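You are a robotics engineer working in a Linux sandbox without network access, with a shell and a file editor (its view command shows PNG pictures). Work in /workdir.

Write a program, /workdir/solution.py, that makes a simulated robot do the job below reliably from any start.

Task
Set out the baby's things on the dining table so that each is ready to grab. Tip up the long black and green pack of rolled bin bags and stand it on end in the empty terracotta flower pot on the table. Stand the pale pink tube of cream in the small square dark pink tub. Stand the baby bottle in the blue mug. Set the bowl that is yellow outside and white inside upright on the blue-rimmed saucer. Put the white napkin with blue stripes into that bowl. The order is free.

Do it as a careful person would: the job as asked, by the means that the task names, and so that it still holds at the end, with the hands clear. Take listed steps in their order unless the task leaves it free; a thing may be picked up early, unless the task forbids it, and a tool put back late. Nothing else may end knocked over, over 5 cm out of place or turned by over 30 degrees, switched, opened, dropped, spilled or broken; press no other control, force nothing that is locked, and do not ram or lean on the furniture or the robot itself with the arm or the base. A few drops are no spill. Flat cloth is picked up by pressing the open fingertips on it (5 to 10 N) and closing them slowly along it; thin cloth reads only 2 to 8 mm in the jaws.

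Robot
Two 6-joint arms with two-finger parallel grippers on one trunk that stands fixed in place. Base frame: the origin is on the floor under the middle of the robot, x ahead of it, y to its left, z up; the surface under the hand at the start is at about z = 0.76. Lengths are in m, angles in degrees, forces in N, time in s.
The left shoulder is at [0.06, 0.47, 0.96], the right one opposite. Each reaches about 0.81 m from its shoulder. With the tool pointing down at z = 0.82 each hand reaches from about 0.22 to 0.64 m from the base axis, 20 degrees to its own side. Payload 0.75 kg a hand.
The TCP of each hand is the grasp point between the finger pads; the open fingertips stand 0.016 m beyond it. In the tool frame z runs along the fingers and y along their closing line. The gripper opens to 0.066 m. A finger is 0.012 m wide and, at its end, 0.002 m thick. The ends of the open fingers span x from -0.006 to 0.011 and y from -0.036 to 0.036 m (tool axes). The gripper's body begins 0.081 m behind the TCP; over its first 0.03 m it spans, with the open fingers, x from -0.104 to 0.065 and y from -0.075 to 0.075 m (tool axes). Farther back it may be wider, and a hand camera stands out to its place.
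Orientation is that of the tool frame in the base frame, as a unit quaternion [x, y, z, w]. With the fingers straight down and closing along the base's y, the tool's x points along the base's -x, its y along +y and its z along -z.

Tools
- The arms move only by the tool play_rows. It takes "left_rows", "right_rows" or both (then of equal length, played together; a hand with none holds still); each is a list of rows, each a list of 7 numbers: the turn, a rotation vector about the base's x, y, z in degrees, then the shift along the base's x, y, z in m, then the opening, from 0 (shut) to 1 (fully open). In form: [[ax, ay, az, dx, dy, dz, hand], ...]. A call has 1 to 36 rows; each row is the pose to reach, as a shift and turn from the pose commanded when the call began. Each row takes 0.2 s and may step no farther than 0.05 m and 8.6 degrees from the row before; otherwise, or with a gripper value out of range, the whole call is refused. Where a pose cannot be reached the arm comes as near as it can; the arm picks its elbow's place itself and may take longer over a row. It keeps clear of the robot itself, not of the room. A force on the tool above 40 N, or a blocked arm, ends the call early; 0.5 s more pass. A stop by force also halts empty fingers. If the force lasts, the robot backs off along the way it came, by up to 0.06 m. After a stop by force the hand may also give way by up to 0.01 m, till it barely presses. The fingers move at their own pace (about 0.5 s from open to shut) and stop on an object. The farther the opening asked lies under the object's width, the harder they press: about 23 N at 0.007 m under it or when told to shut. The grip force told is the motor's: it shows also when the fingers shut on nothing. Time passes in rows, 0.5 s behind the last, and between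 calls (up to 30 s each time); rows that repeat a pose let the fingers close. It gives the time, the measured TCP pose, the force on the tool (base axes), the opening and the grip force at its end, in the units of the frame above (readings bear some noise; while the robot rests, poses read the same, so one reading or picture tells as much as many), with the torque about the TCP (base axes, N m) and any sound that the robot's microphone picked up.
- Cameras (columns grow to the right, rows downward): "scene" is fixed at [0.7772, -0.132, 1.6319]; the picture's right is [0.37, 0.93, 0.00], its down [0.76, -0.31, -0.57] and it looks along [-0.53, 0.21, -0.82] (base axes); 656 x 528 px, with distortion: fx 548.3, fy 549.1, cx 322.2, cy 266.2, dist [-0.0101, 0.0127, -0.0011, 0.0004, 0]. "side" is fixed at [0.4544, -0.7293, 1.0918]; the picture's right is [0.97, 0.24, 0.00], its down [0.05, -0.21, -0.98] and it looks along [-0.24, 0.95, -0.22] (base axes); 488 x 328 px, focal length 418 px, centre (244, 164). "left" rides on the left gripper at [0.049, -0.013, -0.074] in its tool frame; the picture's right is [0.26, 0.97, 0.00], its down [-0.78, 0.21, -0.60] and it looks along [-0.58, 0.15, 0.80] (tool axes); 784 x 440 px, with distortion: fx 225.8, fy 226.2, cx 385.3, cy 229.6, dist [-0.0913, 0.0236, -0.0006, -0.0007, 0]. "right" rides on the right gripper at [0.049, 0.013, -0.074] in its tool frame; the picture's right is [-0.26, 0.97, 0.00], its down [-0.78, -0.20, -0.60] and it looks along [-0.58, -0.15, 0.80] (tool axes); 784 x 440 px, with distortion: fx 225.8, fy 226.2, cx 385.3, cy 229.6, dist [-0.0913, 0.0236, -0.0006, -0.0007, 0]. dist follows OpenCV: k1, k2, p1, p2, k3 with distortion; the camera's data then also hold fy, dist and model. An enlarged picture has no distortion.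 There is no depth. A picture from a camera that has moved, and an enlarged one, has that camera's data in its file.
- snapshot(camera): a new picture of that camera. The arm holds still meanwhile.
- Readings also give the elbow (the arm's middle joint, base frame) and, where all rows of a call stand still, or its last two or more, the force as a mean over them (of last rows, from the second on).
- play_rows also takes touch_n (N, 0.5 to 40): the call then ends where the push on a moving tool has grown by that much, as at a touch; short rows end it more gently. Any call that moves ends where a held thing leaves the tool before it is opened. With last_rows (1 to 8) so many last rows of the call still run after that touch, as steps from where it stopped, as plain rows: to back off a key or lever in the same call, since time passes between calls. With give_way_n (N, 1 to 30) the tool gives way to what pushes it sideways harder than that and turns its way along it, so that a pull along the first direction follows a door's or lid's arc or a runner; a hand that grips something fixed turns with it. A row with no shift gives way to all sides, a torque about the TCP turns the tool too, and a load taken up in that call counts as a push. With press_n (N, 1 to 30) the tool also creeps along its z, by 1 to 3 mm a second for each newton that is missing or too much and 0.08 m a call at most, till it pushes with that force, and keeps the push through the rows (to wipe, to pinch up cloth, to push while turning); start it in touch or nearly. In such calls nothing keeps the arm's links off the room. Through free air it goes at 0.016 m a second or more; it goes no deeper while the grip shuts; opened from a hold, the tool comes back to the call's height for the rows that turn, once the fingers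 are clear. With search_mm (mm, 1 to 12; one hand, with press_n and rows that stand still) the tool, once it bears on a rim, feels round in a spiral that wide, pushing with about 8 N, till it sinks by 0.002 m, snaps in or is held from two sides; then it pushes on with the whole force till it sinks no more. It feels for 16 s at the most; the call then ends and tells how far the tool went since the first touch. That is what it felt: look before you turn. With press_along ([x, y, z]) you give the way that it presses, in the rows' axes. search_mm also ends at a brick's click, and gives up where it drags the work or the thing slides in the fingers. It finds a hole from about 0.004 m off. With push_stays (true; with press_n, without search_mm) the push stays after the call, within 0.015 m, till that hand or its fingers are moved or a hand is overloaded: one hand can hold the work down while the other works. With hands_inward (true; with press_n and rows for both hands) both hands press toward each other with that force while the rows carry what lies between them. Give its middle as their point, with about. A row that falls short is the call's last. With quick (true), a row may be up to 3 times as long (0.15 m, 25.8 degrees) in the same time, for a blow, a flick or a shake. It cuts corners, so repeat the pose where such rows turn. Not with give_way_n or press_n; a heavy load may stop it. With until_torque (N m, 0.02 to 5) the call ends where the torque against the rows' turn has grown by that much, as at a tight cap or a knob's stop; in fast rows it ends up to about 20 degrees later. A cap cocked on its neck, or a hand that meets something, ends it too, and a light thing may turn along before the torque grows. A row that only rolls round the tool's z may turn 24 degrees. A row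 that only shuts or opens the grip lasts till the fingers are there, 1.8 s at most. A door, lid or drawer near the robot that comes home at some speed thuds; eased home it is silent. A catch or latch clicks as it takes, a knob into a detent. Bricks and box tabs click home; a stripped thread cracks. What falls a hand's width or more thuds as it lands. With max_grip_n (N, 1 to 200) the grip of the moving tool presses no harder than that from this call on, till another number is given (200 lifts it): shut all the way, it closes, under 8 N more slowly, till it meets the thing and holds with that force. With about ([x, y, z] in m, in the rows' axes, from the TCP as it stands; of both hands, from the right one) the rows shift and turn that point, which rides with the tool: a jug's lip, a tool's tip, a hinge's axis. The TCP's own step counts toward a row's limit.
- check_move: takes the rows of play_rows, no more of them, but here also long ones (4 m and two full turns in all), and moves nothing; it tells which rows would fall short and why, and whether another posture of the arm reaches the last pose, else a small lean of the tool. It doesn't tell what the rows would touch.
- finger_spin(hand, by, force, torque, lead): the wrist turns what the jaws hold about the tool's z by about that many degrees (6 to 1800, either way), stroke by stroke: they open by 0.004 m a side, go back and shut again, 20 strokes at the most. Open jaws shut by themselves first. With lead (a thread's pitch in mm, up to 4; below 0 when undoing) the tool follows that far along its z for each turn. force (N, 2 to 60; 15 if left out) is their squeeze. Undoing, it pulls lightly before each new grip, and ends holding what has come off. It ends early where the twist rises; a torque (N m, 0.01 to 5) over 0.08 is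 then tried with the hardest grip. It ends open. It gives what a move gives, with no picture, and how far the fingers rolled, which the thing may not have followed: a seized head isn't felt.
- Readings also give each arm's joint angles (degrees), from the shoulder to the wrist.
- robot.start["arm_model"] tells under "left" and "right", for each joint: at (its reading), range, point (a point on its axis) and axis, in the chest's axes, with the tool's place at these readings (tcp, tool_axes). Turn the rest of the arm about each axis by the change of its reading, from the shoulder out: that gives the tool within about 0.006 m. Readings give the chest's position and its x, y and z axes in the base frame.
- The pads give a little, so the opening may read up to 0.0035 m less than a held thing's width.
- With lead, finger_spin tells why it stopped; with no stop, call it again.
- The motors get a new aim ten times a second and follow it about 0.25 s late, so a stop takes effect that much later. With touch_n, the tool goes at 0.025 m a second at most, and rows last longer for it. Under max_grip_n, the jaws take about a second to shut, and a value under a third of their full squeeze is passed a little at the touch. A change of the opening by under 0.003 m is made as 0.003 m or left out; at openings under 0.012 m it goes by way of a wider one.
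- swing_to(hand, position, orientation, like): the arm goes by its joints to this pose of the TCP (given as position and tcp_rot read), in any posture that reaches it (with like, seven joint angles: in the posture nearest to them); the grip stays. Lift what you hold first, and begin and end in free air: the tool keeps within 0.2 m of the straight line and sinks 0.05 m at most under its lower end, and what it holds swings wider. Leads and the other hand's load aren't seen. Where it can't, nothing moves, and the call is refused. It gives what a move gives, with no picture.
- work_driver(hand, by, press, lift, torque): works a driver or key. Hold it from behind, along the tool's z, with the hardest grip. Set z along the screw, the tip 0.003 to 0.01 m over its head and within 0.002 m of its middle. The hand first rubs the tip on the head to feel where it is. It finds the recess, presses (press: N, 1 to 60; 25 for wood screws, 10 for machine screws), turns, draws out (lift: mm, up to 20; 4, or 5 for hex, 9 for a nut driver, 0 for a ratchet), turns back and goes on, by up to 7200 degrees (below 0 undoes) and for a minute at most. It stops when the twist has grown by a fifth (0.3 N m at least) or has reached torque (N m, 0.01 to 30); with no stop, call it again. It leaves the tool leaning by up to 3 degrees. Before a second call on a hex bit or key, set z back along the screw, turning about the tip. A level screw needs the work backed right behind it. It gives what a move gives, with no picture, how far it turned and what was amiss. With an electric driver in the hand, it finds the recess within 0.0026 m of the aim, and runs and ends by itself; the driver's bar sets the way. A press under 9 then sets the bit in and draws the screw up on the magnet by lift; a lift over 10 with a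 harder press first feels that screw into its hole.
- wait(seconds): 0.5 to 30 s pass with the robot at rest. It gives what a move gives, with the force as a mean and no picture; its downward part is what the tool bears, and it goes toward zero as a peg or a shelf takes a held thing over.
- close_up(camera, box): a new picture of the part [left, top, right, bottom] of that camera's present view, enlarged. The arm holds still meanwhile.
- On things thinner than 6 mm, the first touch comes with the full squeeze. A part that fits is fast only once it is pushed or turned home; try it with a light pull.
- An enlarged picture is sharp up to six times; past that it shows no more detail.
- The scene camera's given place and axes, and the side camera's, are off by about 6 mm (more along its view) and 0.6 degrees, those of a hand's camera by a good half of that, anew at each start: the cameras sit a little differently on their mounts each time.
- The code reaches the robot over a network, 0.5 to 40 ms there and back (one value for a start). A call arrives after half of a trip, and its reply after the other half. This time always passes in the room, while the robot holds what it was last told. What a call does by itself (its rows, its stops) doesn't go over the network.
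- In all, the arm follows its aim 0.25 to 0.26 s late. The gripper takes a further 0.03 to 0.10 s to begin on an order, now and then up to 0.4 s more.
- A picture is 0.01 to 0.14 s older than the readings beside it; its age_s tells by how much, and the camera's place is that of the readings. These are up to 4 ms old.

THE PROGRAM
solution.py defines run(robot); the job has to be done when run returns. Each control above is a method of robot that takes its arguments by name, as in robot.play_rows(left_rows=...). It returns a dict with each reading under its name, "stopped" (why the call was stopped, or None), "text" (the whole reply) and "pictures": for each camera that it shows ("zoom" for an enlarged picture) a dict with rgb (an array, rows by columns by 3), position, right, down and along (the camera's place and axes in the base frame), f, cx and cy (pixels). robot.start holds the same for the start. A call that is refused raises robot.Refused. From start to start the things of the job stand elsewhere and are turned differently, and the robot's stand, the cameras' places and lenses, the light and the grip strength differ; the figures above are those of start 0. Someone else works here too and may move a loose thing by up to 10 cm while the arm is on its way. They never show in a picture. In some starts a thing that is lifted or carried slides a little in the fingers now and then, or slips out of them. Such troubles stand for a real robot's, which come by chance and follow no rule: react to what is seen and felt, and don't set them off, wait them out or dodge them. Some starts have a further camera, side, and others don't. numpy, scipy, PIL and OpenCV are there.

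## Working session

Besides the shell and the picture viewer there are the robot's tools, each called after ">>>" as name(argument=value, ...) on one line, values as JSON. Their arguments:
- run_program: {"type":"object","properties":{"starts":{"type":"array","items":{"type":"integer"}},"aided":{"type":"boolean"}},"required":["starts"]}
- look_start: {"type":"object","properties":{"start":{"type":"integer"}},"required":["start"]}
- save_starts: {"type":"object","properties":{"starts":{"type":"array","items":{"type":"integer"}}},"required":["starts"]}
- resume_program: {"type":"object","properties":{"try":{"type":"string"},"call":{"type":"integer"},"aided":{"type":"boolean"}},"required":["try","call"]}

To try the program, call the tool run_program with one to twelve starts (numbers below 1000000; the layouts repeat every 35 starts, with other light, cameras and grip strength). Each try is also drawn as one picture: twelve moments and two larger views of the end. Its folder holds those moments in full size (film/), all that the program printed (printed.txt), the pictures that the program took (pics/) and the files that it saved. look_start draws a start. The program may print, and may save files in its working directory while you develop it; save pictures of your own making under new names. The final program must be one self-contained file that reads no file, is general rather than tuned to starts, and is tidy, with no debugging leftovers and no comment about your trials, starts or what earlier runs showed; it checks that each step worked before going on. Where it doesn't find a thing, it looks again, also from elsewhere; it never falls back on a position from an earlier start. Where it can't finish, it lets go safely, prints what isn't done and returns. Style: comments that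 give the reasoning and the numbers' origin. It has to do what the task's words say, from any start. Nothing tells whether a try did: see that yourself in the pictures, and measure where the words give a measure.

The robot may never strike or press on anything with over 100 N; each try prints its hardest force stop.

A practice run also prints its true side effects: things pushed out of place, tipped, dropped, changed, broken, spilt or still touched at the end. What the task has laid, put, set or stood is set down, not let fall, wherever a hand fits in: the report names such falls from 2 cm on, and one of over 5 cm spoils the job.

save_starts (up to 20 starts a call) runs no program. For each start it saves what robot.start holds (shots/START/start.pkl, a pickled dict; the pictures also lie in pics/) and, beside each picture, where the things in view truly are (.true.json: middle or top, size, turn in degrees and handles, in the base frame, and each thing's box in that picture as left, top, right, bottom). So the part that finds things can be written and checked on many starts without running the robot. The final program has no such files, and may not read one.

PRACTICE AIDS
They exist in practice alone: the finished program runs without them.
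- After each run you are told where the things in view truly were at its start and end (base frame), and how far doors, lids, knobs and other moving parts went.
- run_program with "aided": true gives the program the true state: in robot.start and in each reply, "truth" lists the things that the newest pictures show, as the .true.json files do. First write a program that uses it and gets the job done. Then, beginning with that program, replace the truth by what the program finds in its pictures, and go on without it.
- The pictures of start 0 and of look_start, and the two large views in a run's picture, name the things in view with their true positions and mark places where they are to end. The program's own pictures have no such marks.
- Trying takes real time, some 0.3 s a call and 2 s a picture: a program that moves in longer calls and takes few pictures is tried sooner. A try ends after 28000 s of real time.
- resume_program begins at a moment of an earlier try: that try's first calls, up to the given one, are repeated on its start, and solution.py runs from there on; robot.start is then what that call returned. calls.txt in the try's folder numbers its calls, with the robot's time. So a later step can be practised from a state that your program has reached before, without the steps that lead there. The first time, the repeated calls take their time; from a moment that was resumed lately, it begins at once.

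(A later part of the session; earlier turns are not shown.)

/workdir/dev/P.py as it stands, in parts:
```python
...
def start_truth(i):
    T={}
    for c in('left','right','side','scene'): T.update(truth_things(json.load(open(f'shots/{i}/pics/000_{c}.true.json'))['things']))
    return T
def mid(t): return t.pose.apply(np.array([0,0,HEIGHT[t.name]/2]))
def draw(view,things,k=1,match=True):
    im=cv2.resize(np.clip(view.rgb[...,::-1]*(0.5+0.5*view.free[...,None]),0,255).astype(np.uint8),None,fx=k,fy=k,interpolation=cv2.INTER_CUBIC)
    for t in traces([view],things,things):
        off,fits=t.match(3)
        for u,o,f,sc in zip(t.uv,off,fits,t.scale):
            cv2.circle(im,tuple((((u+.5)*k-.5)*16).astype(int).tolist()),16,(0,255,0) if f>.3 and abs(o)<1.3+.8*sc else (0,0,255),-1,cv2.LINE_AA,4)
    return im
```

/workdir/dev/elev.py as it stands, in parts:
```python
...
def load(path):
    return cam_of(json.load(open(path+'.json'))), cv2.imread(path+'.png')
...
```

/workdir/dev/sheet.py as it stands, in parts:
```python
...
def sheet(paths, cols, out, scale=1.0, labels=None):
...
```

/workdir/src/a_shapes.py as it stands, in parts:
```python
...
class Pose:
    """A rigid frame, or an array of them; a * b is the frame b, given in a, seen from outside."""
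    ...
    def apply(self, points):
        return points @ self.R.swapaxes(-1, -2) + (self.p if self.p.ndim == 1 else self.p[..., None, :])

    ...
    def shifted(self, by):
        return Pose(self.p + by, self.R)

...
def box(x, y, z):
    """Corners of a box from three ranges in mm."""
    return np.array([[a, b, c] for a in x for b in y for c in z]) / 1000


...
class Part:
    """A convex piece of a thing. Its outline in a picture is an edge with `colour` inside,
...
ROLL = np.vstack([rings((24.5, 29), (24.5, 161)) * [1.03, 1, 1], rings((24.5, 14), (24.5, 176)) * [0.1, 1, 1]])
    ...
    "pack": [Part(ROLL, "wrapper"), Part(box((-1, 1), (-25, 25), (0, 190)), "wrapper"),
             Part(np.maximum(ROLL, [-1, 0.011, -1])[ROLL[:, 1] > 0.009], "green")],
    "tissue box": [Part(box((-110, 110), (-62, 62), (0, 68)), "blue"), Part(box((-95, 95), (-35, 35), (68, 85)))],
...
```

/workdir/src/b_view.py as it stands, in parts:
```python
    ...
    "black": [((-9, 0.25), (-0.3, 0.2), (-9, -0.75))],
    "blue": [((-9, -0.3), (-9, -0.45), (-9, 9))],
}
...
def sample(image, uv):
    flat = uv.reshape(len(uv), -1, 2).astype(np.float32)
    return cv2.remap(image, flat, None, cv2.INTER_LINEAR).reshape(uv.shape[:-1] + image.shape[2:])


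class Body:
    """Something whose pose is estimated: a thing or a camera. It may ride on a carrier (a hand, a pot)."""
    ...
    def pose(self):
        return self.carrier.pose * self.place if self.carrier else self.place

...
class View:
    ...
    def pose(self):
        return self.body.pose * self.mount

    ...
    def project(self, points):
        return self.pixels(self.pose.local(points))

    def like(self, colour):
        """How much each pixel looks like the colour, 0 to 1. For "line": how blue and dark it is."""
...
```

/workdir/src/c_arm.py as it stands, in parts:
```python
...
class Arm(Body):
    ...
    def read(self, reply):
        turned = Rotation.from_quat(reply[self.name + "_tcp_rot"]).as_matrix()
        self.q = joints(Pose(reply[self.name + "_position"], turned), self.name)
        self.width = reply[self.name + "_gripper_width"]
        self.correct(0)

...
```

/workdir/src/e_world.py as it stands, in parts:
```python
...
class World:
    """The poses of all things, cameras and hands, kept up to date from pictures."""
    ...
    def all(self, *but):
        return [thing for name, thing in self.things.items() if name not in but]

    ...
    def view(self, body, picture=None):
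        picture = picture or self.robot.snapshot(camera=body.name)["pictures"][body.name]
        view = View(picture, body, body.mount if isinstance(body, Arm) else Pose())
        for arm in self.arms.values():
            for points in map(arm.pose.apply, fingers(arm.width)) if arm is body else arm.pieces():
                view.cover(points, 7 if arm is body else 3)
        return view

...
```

View /workdir/view/s1.png

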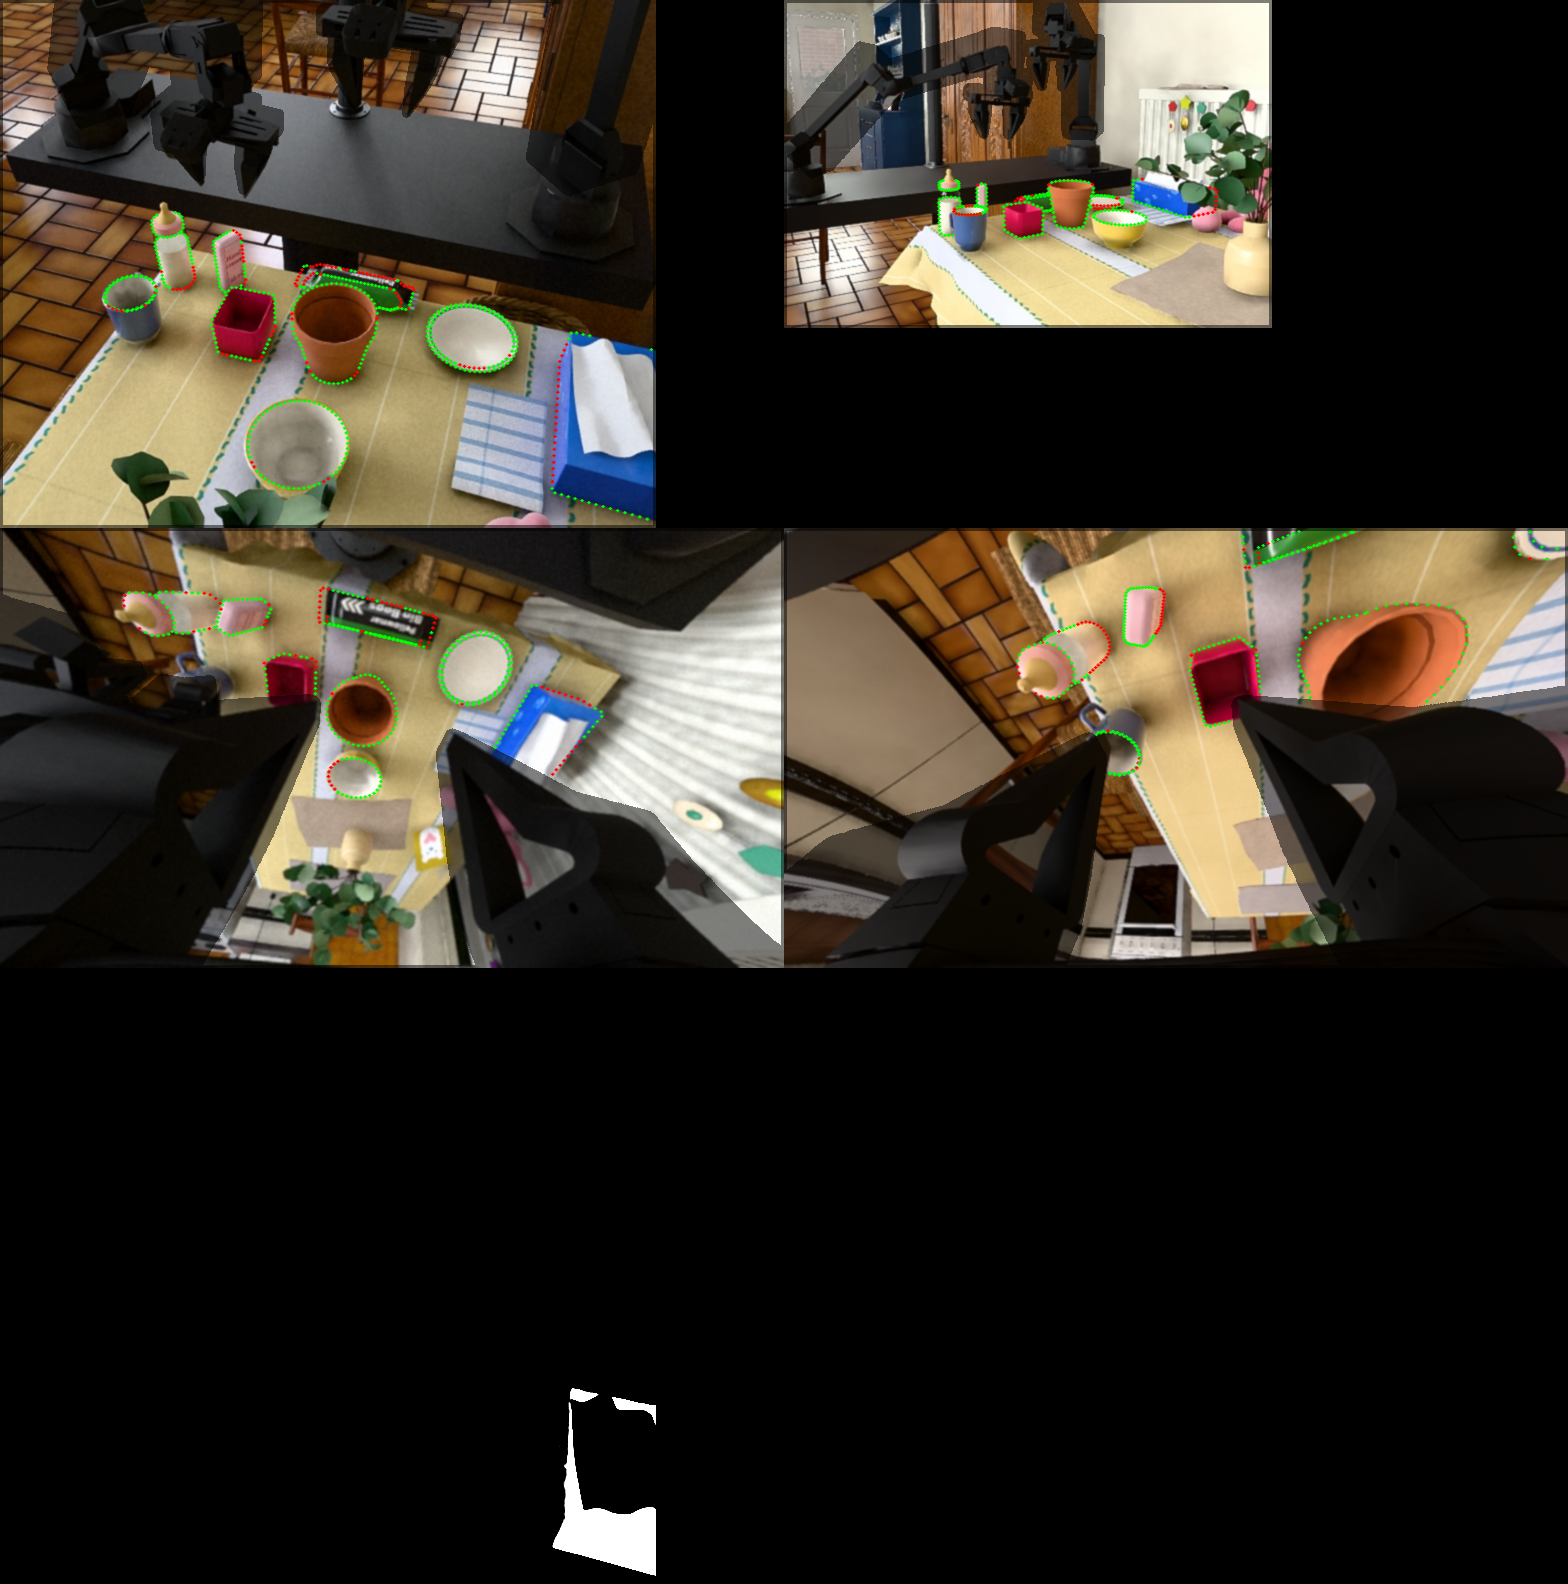

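```bash
cd /workdir; cat > dev/s2.py <<'E'
import sys; sys.path.insert(0,'dev')
from P import *; from sheet import sheet
class R: pass
ims=[]
for i in (33,0,23,30,36,19):
    r=R(); r.start=pickle.load(open(f'shots/{i}/start.pkl','rb')); w=World(r); T=start_truth(i)
    m=np.median([mid(t)-mid(T[n]) for n,t in w.things.items() if n in T],0)*[1,1,0]
    print(i,'pack' in w.things and (mid(w.things['pack'])-mid(T['pack'])-m)*1000, 'pack' in w.things and w.things['pack'].pose.R[:,2], T['pack'].pose.R[:,2])
    w.things['pack']=Body(T['pack'].pose.shifted(m),'pack')
    views=[w.view(b,r.start['pictures'][b.name]) for b in w.cameras+list(w.arms.values())]
    for v in (views[0],views[2]):
        u=v.project(mid(w.things['pack'])).astype(int); im=draw(v,w.all(),3)
        im=np.pad(im,((300,300),(300,300),(0,0))); ims.append(im[u[1]*3+180:u[1]*3+420,u[0]*3+60:u[0]*3+540])
        lk=np.pad(cv2.resize(v.like('wrapper')*255,None,fx=3,fy=3),300).astype(np.uint8); ims.append(cv2.cvtColor(lk[u[1]*3+180:u[1]*3+420,u[0]*3+60:u[0]*3+540],8))
    if 'tissue box' in w.things:
        b=w.things['tissue box']; pts=Pose(b.pose.p).apply(np.array([[x,-.062,.035] for x in(-.08,0,.08)]))
        print('   box face',[sample(v.tone,v.project(pts)).round(2).tolist() for v in views[:2]])
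sheet(ims,4,'view/s1.png')
E
python3 dev/s2.py
```

```text
33 [-1.32 -9.64  0.01] [-0.02  1.    0.  ] [-0.  1.  0.]
   box face [[[-0.1899999976158142, -0.5099999904632568, 0.009999999776482582], [-0.1899999976158142, -0.5299999713897705, -0.03999999910593033], [-0.20000000298023224, -0.5600000023841858, -0.019999999552965164]], [[-1.090000033378601, -0.7900000214576721, -0.6200000047683716], [-1.059999942779541, -0.8100000023841858, -0.6200000047683716], [-1.0299999713897705, -0.8399999737739563, -0.5699999928474426]]]
0 [-0.34 -8.5  -0.  ] [-0.  1. -0.] [-0.  1.  0.]
   box face [[[-1.309999942779541, -0.8500000238418579, -0.7200000286102295], [-1.0, -0.8500000238418579, -0.5699999928474426], [-1.2999999523162842, -0.8700000047683716, -0.6200000047683716]], [[0.550000011920929, 0.3499999940395355, -0.3799999952316284], [0.5400000214576721, 0.4099999964237213, -0.2800000011920929], [-0.9800000190734863, -0.8600000143051147, -0.6100000143051147]]]
23 [ 2.23 12.78  0.01] [-0.15 -0.99  0.  ] [-0.16 -0.99  0.  ]
   box face [[[-0.20999999344348907, -0.550000011920929, -0.07000000029802322], [-0.20000000298023224, -0.5699999928474426, -0.05000000074505806], [-0.3100000023841858, -0.6499999761581421, -0.11999999731779099]], [[-1.090000033378601, -0.8100000023841858, -0.5899999737739563], [-1.3300000429153442, -0.8500000238418579, -0.7300000190734863], [-0.75, -0.800000011920929, -0.5]]]
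30 [-1.45 -0.2   0.01] [-0.11  0.99  0.  ] [-0.1   0.99  0.  ]
   box face [[[-0.25, -0.5799999833106995, -0.03999999910593033], [-0.27000001072883606, -0.6100000143051147, -0.10999999940395355], [-0.27000001072883606, -0.6299999952316284, -0.05000000074505806]], [[-0.8999999761581421, -0.7400000095367432, -0.5099999904632568], [-0.9700000286102295, -0.800000011920929, -0.6100000143051147], [-0.800000011920929, -0.8100000023841858, -0.47999998927116394]]]
36 [14.25 15.66  0.  ] [ 0.12 -0.99  0.  ] [-0.  1.  0.]Traceback (most recent call last):
  File "/workdir/dev/s2.py", line 14, in <module>
    lk=np.pad(cv2.resize(v.like('wrapper')*255,None,fx=3,fy=3),300).astype(np.uint8); ims.append(cv2.cvtColor(lk[u[1]*3+180:u[1]*3+420,u[0]*3+60:u[0]*3+540],8))
                                                                                                 ~~~~~~~~~~~~^^^^^^^^^^^^^^^^^^^^^^^^^^^^^^^^^^^^^^^^^^^^^^^^^^
cv2.error: OpenCV(4.12.0) /io/opencv/modules/imgproc/src/color.cpp:199: error: (-215:Assertion failed) !_src.empty() in function 'cvtColor'
```

View /workdir/view/s1.png

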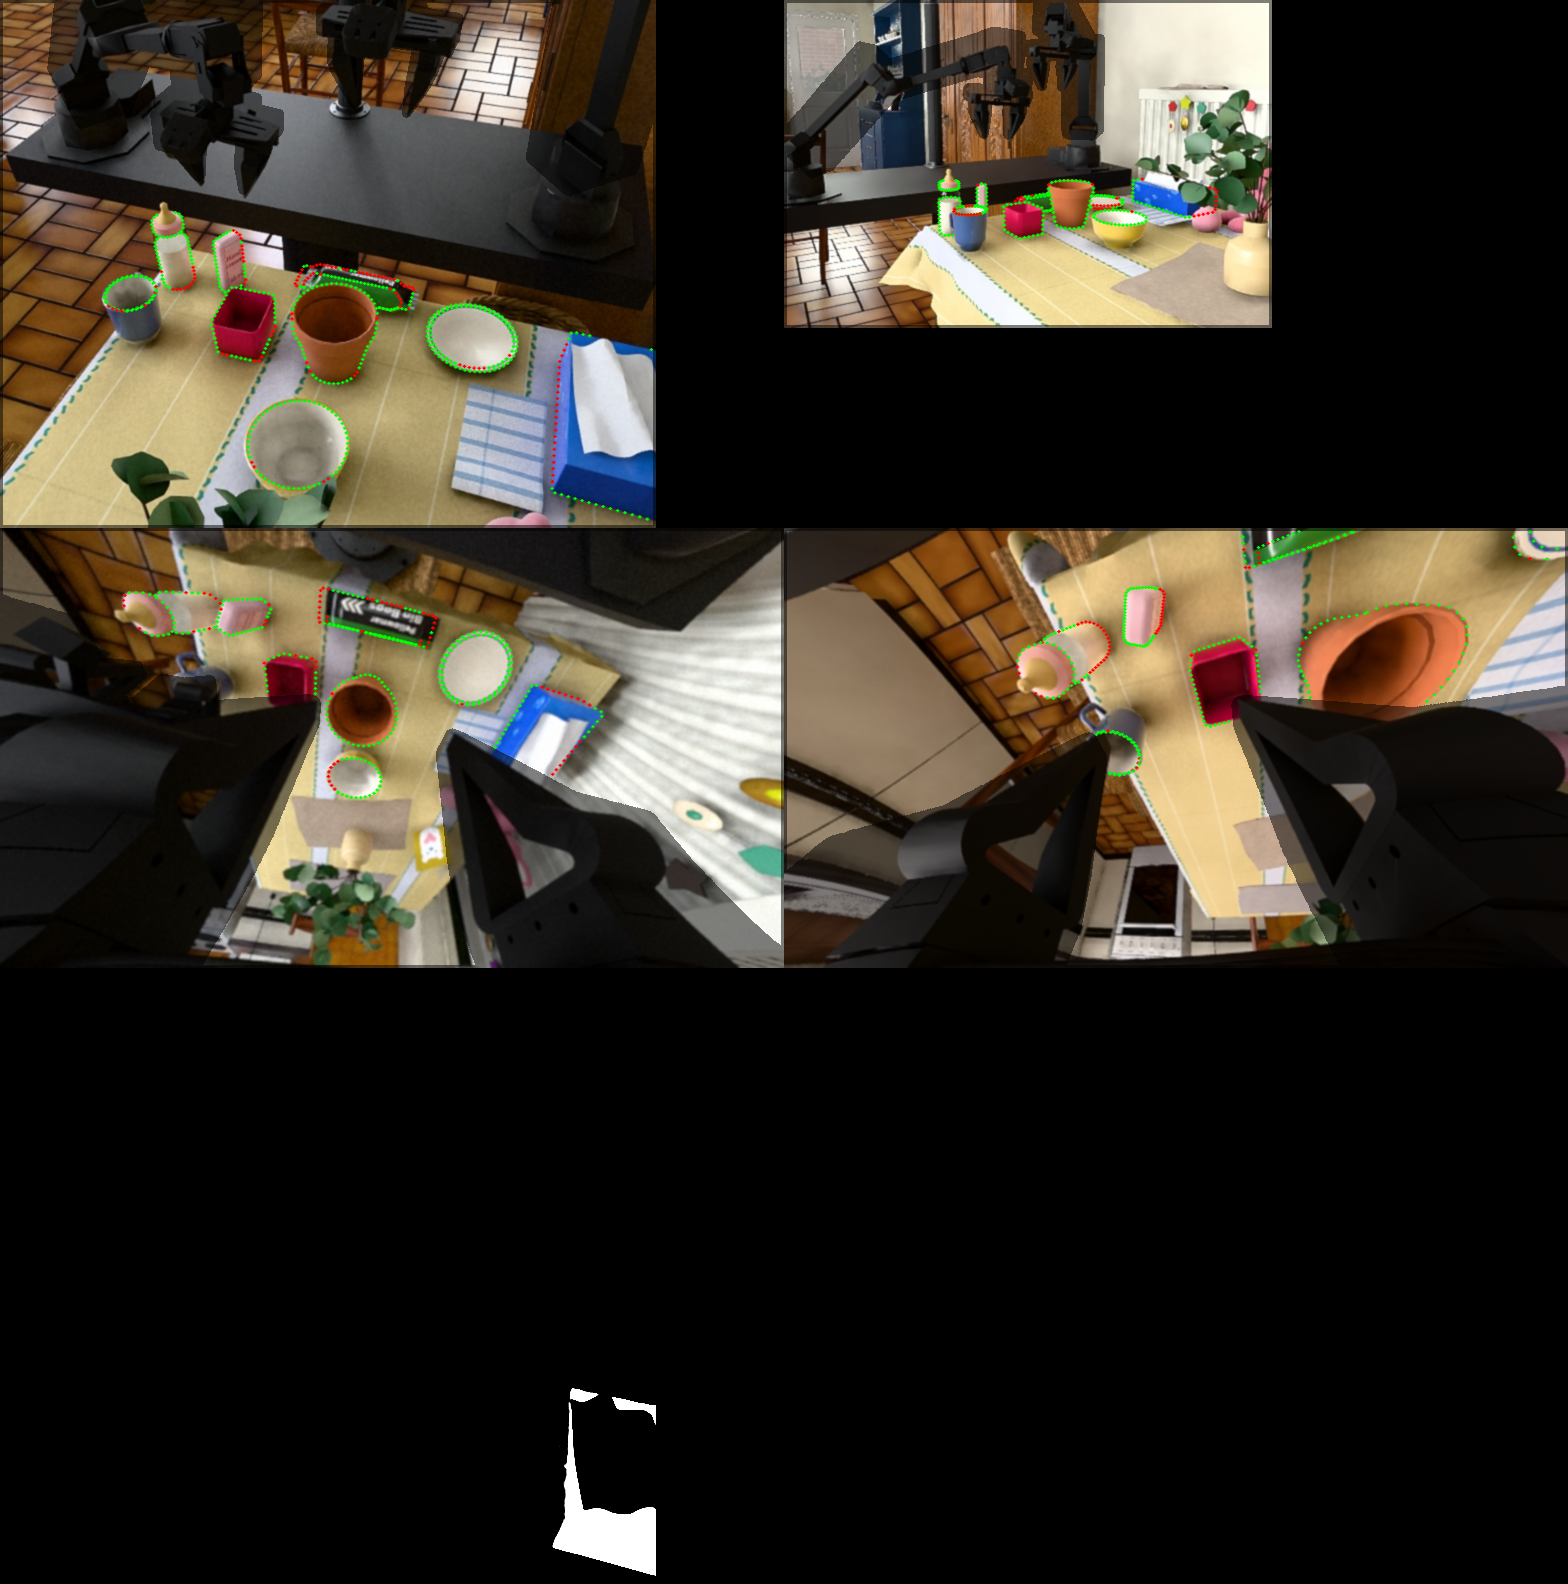

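```bash
cd /workdir; python3 - <<'E'
s=open('src/a_shapes.py').read()
s=s.replace('''Part(np.maximum(ROLL, [-1, 0.011, -1])[ROLL[:, 1] > 0.009], "green")],''','''Part(np.vstack([ROLL[ROLL[:, 1] > 0.010], box((0,), (11, 25), (0, 190))]), "green")],''')
open('src/a_shapes.py','w').write(s)
s=open('src/b_view.py').read()
s=s.replace('"blue": [((-9, -0.3), (-9, -0.45), (-9, 9))]','"blue": [((-9, -0.15), (-9, -0.45), (-9, 9))]')
open('src/b_view.py','w').write(s)
s=open('dev/s2.py').read()
s=s.replace("u=v.project(mid(w.things['pack'])).astype(int)","u=v.project(mid(w.things['pack'])).astype(int).clip(0)").replace("    if 'tissue box' in","    if 0 and 'tissue box' in").replace('(33,0,23,30,36,19)','(33,0,23,36,19)')
open('dev/s2.py','w').write(s)
E
python3 dev/s2.py
```

```text
33 [-1.51 -1.03  0.01] [-0.02  1.    0.  ] [-0.  1.  0.]
0 [-1.39 -0.   -0.  ] [-0.01  1.   -0.  ] [-0.  1.  0.]
23 [ 0.   -0.96 -0.  ] [-0.15 -0.99 -0.  ] [-0.16 -0.99  0.  ]
36 [-3.42  0.    0.  ] [-0.04  1.    0.  ] [-0.  1.  0.]
19 False False [-0.05 -1.    0.  ]
```

View /workdir/view/s1.png

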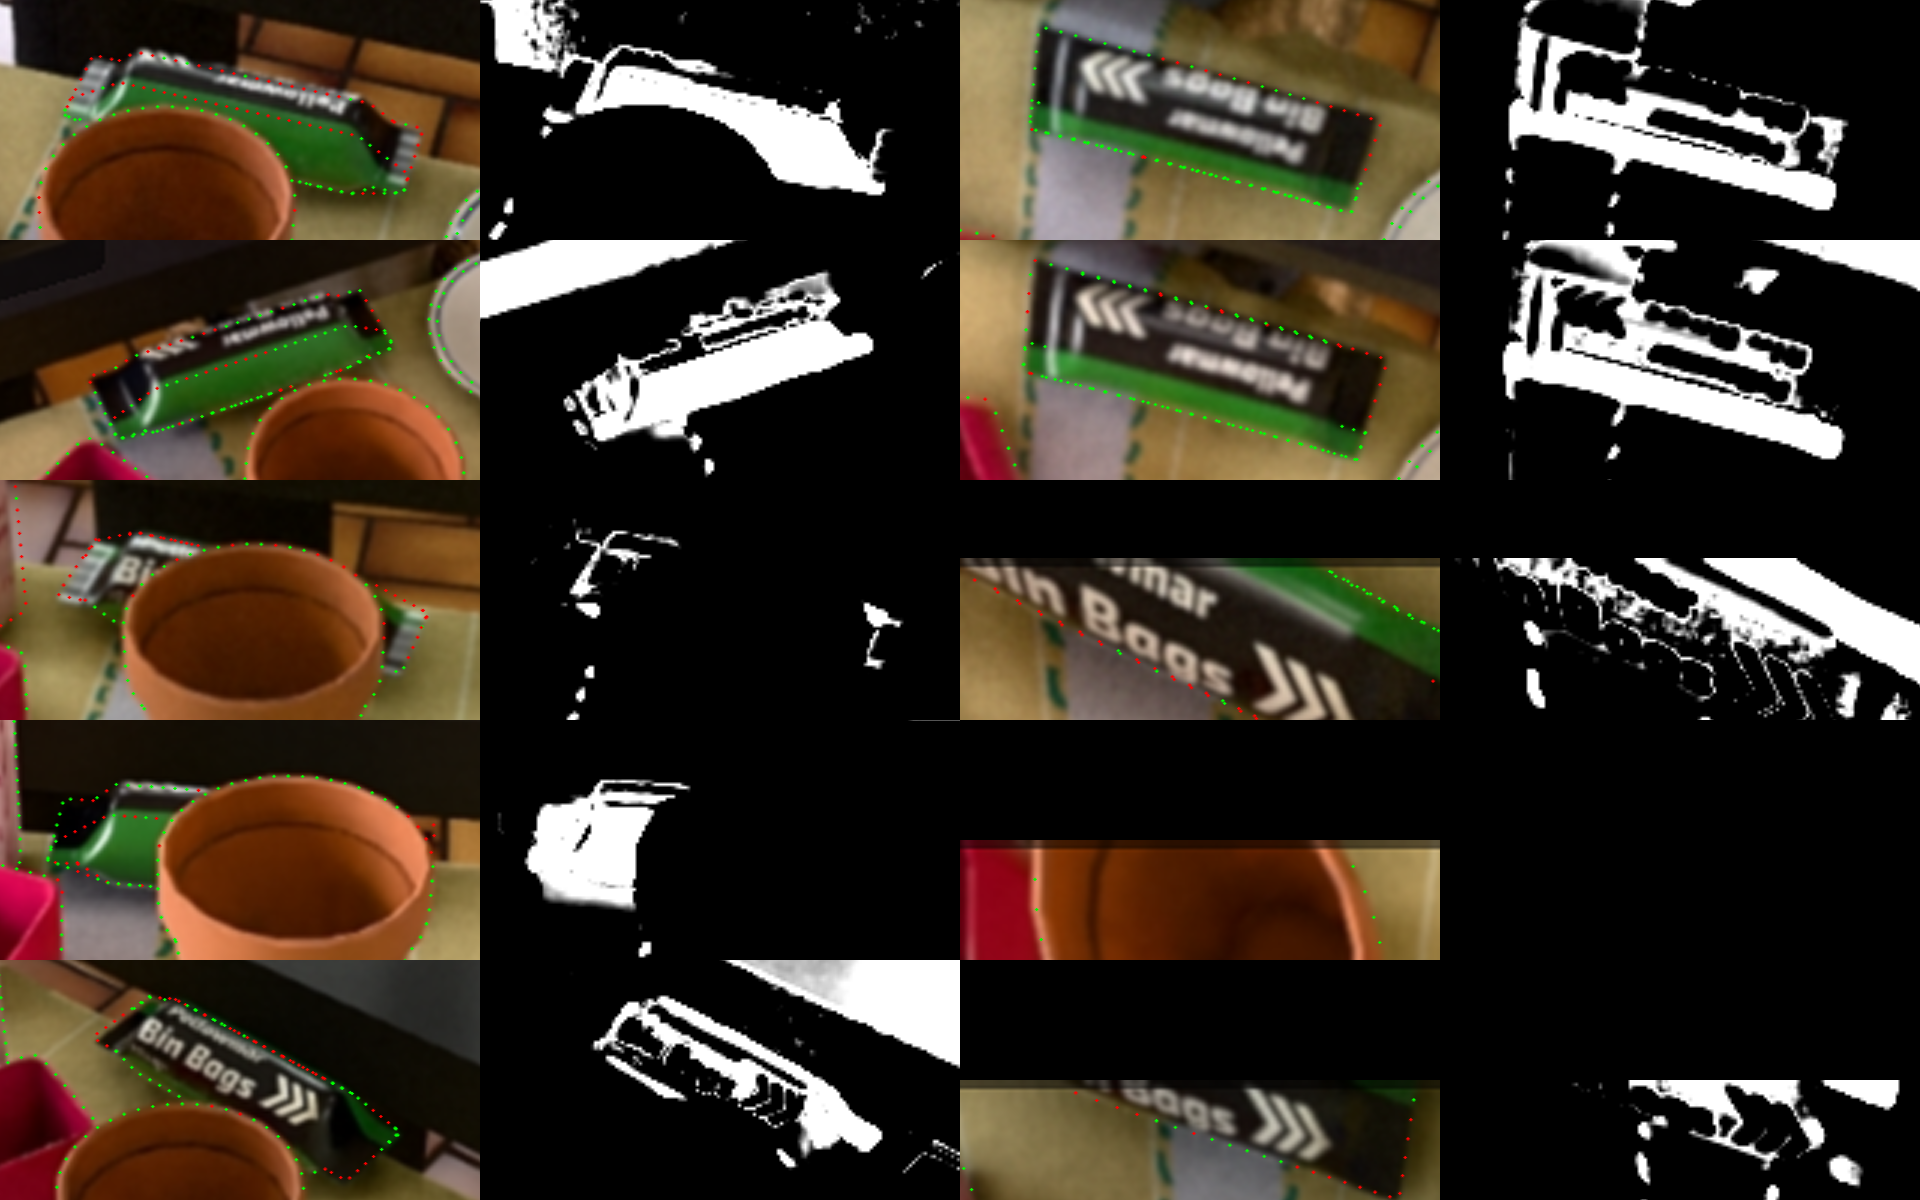

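```bash
cd /workdir && ls -la . src dev runs && cat build.sh && wc -l src/*.py && cat src/a_shapes.py
```

```text
.:
total 100
drwxr-xr-x 10 agent agent  4096 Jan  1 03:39 .
drwxr-xr-x 22 root  root   4096 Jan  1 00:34 ..
-rwxr-xr-x  1 agent agent   225 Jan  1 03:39 build.sh
drwxr-xr-x  2 agent agent  4096 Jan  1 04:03 dev
drwxr-xr-x  2 agent agent  4096 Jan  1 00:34 pics
drwxr-xr-x 11 agent agent  4096 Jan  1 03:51 runs
drwxr-xr-x 42 agent agent  4096 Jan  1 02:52 shots
-rw-r--r--  1 agent agent 54892 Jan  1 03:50 solution.py
drwxr-xr-x  2 agent agent  4096 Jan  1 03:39 src
drwxr-xr-x  2 agent agent  4096 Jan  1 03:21 src_v0
drwxr-xr-x  3 agent agent  4096 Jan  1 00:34 start0
drwxr-xr-x  2 agent agent  4096 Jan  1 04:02 view

dev:
total 120
drwxr-xr-x  2 agent agent 4096 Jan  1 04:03 .
drwxr-xr-x 10 agent agent 4096 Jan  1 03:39 ..
-rw-r--r--  1 agent agent 1456 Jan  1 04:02 P.py
-rw-r--r--  1 agent agent 2713 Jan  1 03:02 col.py
-rw-r--r--  1 agent agent 4890 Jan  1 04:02 debug.py
-rw-r--r--  1 agent agent 1083 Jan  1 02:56 elev.py
-rw-r--r--  1 agent agent 1268 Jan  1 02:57 explore_lib.py
-rw-r--r--  1 agent agent 1144 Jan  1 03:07 fr.py
-rw-r--r--  1 agent agent 1704 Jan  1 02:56 geo.py
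-rw-r--r--  1 agent agent  874 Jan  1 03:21 k1.py
-rw-r--r--  1 agent agent  877 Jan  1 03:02 kin.py
-rw-r--r--  1 agent agent  449 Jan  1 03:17 n0.py
-rw-r--r--  1 agent agent  637 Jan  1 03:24 p1.py
-rw-r--r--  1 agent agent 1870 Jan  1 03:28 p2.py
-rw-r--r--  1 agent agent  555 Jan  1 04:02 prof.py
-rw-r--r--  1 agent agent  955 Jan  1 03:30 s1.py
-rw-r--r--  1 agent agent 1280 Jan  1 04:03 s2.py
-rw-r--r--  1 agent agent  691 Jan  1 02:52 sheet.py
-rw-r--r--  1 agent agent 1066 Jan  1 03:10 t1.py
-rw-r--r--  1 agent agent 1869 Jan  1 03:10 t2.py
-rw-r--r--  1 agent agent  716 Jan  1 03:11 t3.py
-rw-r--r--  1 agent agent  946 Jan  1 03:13 t4.py
-rw-r--r--  1 agent agent  700 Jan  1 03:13 t5.py
-rw-r--r--  1 agent agent 2182 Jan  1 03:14 t6.py
-rw-r--r--  1 agent agent  758 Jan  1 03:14 t7.py
-rw-r--r--  1 agent agent 1261 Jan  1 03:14 t8.py
-rw-r--r--  1 agent agent 1268 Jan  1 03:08 top.py
-rw-r--r--  1 agent agent 1058 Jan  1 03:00 v1.py
-rw-r--r--  1 agent agent 1137 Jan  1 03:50 x_pack.py

runs:
total 44
drwxr-xr-x 11 agent agent 4096 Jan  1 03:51 .
drwxr-xr-x 10 agent agent 4096 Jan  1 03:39 ..
drwxr-xr-x  4 agent agent 4096 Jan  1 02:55 003_start0
drwxr-xr-x  4 agent agent 4096 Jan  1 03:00 004_start0
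drwxr-xr-x  4 agent agent 4096 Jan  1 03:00 004_start17
drwxr-xr-x  4 agent agent 4096 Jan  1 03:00 004_start9
drwxr-xr-x  4 agent agent 4096 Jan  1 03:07 005_start1
drwxr-xr-x  4 agent agent 4096 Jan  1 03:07 005_start2
drwxr-xr-x  4 agent agent 4096 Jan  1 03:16 006_start0
drwxr-xr-x  4 agent agent 4096 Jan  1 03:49 007_start12
drwxr-xr-x  4 agent agent 4096 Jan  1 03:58 008_start33

src:
total 68
drwxr-xr-x  2 agent agent  4096 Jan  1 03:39 .
drwxr-xr-x 10 agent agent  4096 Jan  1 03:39 ..
-rw-r--r--  1 agent agent  7626 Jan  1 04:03 a_shapes.py
-rw-r--r--  1 agent agent 17735 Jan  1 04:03 b_view.py
-rw-r--r--  1 agent agent  6514 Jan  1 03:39 c_arm.py
-rw-r--r--  1 agent agent  8977 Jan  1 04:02 d_plan.py
-rw-r--r--  1 agent agent  4615 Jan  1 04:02 e_world.py
-rw-r--r--  1 agent agent  4043 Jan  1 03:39 f_job.py
#!/bin/bash
cd /workdir
if [ "$1" = final ]; then cat src/[a-z]_*.py > solution.py; else cat src/[a-z]_*.py $1 dev/debug.py > solution.py; fi
python3 -c "import ast;ast.parse(open('solution.py').read())" && wc -l solution.py
  168 src/a_shapes.py
  338 src/b_view.py
  128 src/c_arm.py
  164 src/d_plan.py
   86 src/e_world.py
  108 src/f_job.py
  992 total
import numpy as np
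import cv2
from scipy.spatial import ConvexHull
from scipy.spatial.transform import Rotation

TABLE = 0.76                    # height of the table top (task sheet)
UP = np.array([0.0, 0.0, 1.0])


# ---------------------------------------------------------------- geometry

def rotation(vector):
    return Rotation.from_rotvec(vector.reshape(-1, 3)).as_matrix().reshape(vector.shape + (3,))


def turn(axis, degrees):
    return rotation(np.radians(degrees)[..., None] * np.eye(3)["xyz".index(axis)])


def unit(v):
    return v / max(np.linalg.norm(v), 1e-9)


def grid(*ranges):
    return [values.ravel() for values in np.meshgrid(*ranges)]


class Pose:
    """A rigid frame, or an array of them; a * b is the frame b, given in a, seen from outside."""

    def __init__(self, p=(0, 0, 0), R=np.eye(3)):
        p, R = np.array(p, float), np.array(R, float)
        self.p, self.R = p + 0 * R[..., 0], R + 0 * p[..., None]        # one for each of the other

    def __getitem__(self, index):
        return Pose(self.p[index], self.R[index])

    def __mul__(self, other):
        return Pose((self.R @ other.p[..., None])[..., 0] + self.p, self.R @ other.R)

    def inv(self):
        return Pose(R=self.R.swapaxes(-1, -2)) * Pose(-self.p)

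    def apply(self, points):
        return points @ self.R.swapaxes(-1, -2) + (self.p if self.p.ndim == 1 else self.p[..., None, :])

    def local(self, points):
        return (points - self.p) @ self.R

    def shifted(self, by):
        return Pose(self.p + by, self.R)

    def backed(self, by):
        """Moved back along its own z."""
        return self.shifted(-np.asarray(by)[..., None] * self.R[..., 2])

    def step_to(self, other):
        """Turn (rotation vector, rad) and shift that lead to the other pose, in base axes."""
        return np.concatenate([Rotation.from_matrix(other.R @ self.R.swapaxes(-1, -2)).as_rotvec(), other.p - self.p], -1)

    def stepped(self, step):
        return Pose(self.p + step[..., 3:], rotation(step[..., :3]) @ self.R)


def stack(poses):
    return Pose([pose.p for pose in poses], [pose.R for pose in poses])


# ------------------------------------------------------------------ shapes

def rings(*profile, half=(0, 0), n=40):
    """Points of a round body from (radius, height) pairs in mm; half pulls it out to a rounded box."""
    a = (np.arange(n) + 0.5) * 2 * np.pi / n
    c, s = np.cos(a), np.sin(a)
    return np.vstack([np.c_[r * c + half[0] * np.sign(c), r * s + half[1] * np.sign(s), np.full(n, z)]
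                      for r, z in profile]) / 1000


def box(x, y, z):
    """Corners of a box from three ranges in mm."""
    return np.array([[a, b, c] for a in x for b in y for c in z]) / 1000


def skin(points, spacing):
    """Points all over the surface of a convex set, about `spacing` apart."""
    shares = np.random.default_rng(0).dirichlet([0.3] * 3, 200)
    dense = (shares @ points[ConvexHull(points).simplices]).reshape(-1, 3)
    return np.vstack([points, dense[np.unique(np.round(dense / spacing), axis=0, return_index=True)[1]]])


class Part:
    """A convex piece of a thing. Its outline in a picture is an edge with `colour` inside,
    or, for colour "line", a thin blue line."""

    def __init__(self, points, colour=None):
        self.points, self.colour = points, colour
        self.middle = points.mean(0)
        self.radius = np.linalg.norm(points - self.middle, axis=1).max()
        solid = np.ptp(points[:, 2]) > 0
        self.planes = np.unique(ConvexHull(points).equations.round(5), axis=0) if solid else None

    def distance(self, points):
        """Distance from the piece, a little too small near its corners; below 0 inside."""
        return (points @ self.planes[:, :3].T + self.planes[:, 3]).max(-1)

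    def blocks(self, points, eye, grown):
        """Which of the sight lines from the points to the eye pass through the piece."""
        a = points @ self.planes[:, :3].T + self.planes[:, 3] - grown
        b = eye @ self.planes[:, :3].T + self.planes[:, 3] - grown
        t = a / np.where(a == b, 1e-12, a - b)
        enter, leave = np.where(a > 0, t, 0).max(1), np.where(b > 0, t, 1).min(1)
        return (enter < leave) & ~((a > 0) & (b > 0)).any(1)


# The pack's body: a roll that is pinched flat toward the two sealed ends.
ROLL = np.vstack([rings((24.5, 29), (24.5, 161)) * [1.03, 1, 1], rings((24.5, 14), (24.5, 176)) * [0.1, 1, 1]])

# Sizes in mm, measured in enlarged pictures. The origin is the middle of the foot, z the axis.
SHAPES = {
    "tub": [Part(rings((5, 0), (7.5, 65), half=(29.5, 34.5), n=16), "crimson")],
    "pot": [Part(rings((59.5, 85), (59.5, 108)), "clay"), Part(rings((39.3, 0), (56, 85)), "clay")],
    "mug": [Part(rings((36, 90)), "china"), Part(rings((37.6, 90)), "line"),
            Part(rings((23.5, 0), (35.5, 26), (38.3, 90)))],
    "bowl": [Part(rings((61.3, 65.5)), "white"), Part(rings((30, 0), (47, 22), (58, 40), (65, 65)))],
    "saucer": [Part(rings((35, 0), (68, 16), (68, 18)), "white"), Part(rings((63, 18)), "line")],
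    "tube": [Part(rings((1, 0), (4, 2), (6.6, 7), (6.6, 103), (4, 108), (1, 110), half=(15.5, 5.5), n=16), "pink")],
    "bottle": [Part(rings((23, 0), (26.5, 5), (26.5, 86)), "white"),
               Part(rings((24, 116), (24, 130), (22, 132)), "salmon"),
               Part(rings((15.5, 132), (5, 164), n=12))],
    "pack": [Part(ROLL, "wrapper"), Part(box((-1, 1), (-25, 25), (0, 190)), "wrapper"),
             Part(np.vstack([ROLL[ROLL[:, 1] > 0.010], box((0,), (11, 25), (0, 190))]), "green")],
    "tissue box": [Part(box((-110, 110), (-62, 62), (0, 68)), "blue"), Part(box((-95, 95), (-35, 35), (68, 85)))],
}
HEIGHT = {name: max(part.points[:, 2].max() for part in parts) for name, parts in SHAPES.items()}
SYMMETRY = {"tub": 180, "tube": 180, "tissue box": 180, "pack": 360}     # turn that looks the same; the others are round
LYING = {"pack": (turn("y", -90), 0.026), "tube": (turn("x", 90), 0.0125), "bottle": (turn("y", -90), 0.027)}


def resting(name, lying, x, y, yaw):
    """Pose of a thing that stands or lies on the table with its middle over x, y."""
    if not lying:
        return Pose((x, y, TABLE), turn("z", yaw))
    R, height = LYING[name]
    return Pose((x, y, TABLE + height), turn("z", yaw) @ R) * Pose((0, 0, -HEIGHT[name] / 2))


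# Cuts through a finger in mm: z, range of x, range of y from the gripping face.
FINGER = [(16, (-4, 7), (0, 2)), (-32, (-21, 20), (2, 24)), (-46, (-26, 29), (4, 27)), (-78, (-21, 21), (5, 28))]
FINGER_END = [(16, (-1.3, 8.5), (0.1, 2.7)), (-20, (-15.5, 15.3), (4.3, 20)), (-46, (-27, 29), (2, 28))]


def fingers(width, cuts=FINGER):
    """Both fingers in the tool frame, as convex pieces from the tip back. They taper both ways."""
    cuts = [box(x, y, (z,)) for z, x, y in cuts]
    return [(np.vstack(pair) + [0, width / 2, 0]) * [1, side, 1] for pair in zip(cuts, cuts[1:]) for side in (-1, 1)]


WIDEST = 0.066      # full opening of the gripper
SHAPES["fingers"] = [Part(points, "black" if i < 2 else None) for i, points in enumerate(fingers(WIDEST, FINGER_END))]

# The rest of the hand in the tool frame: rail, motor, the two camera housings, wrist.
HAND_BODY = [box((-22, 22), (-76, 76), (-101, -75)), box((-38, 30), (-22, 22), (-137, -88)),
             box((-113, -38), (-22, 22), (-141, -100)), box((20, 64), (-27, 27), (-92, -71)),
             box((-38, 38), (-38, 38), (-235, -135))]

FOREARM = box((-38, 38), (-38, 38), (0, 290))
UPPER_ARM = box((-35, 85), (-50, 50), (0, 330))
BASE_PLATE = box((-200, 181), (-600, 600), (700, 835))     # the black plate that the arms stand on
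```

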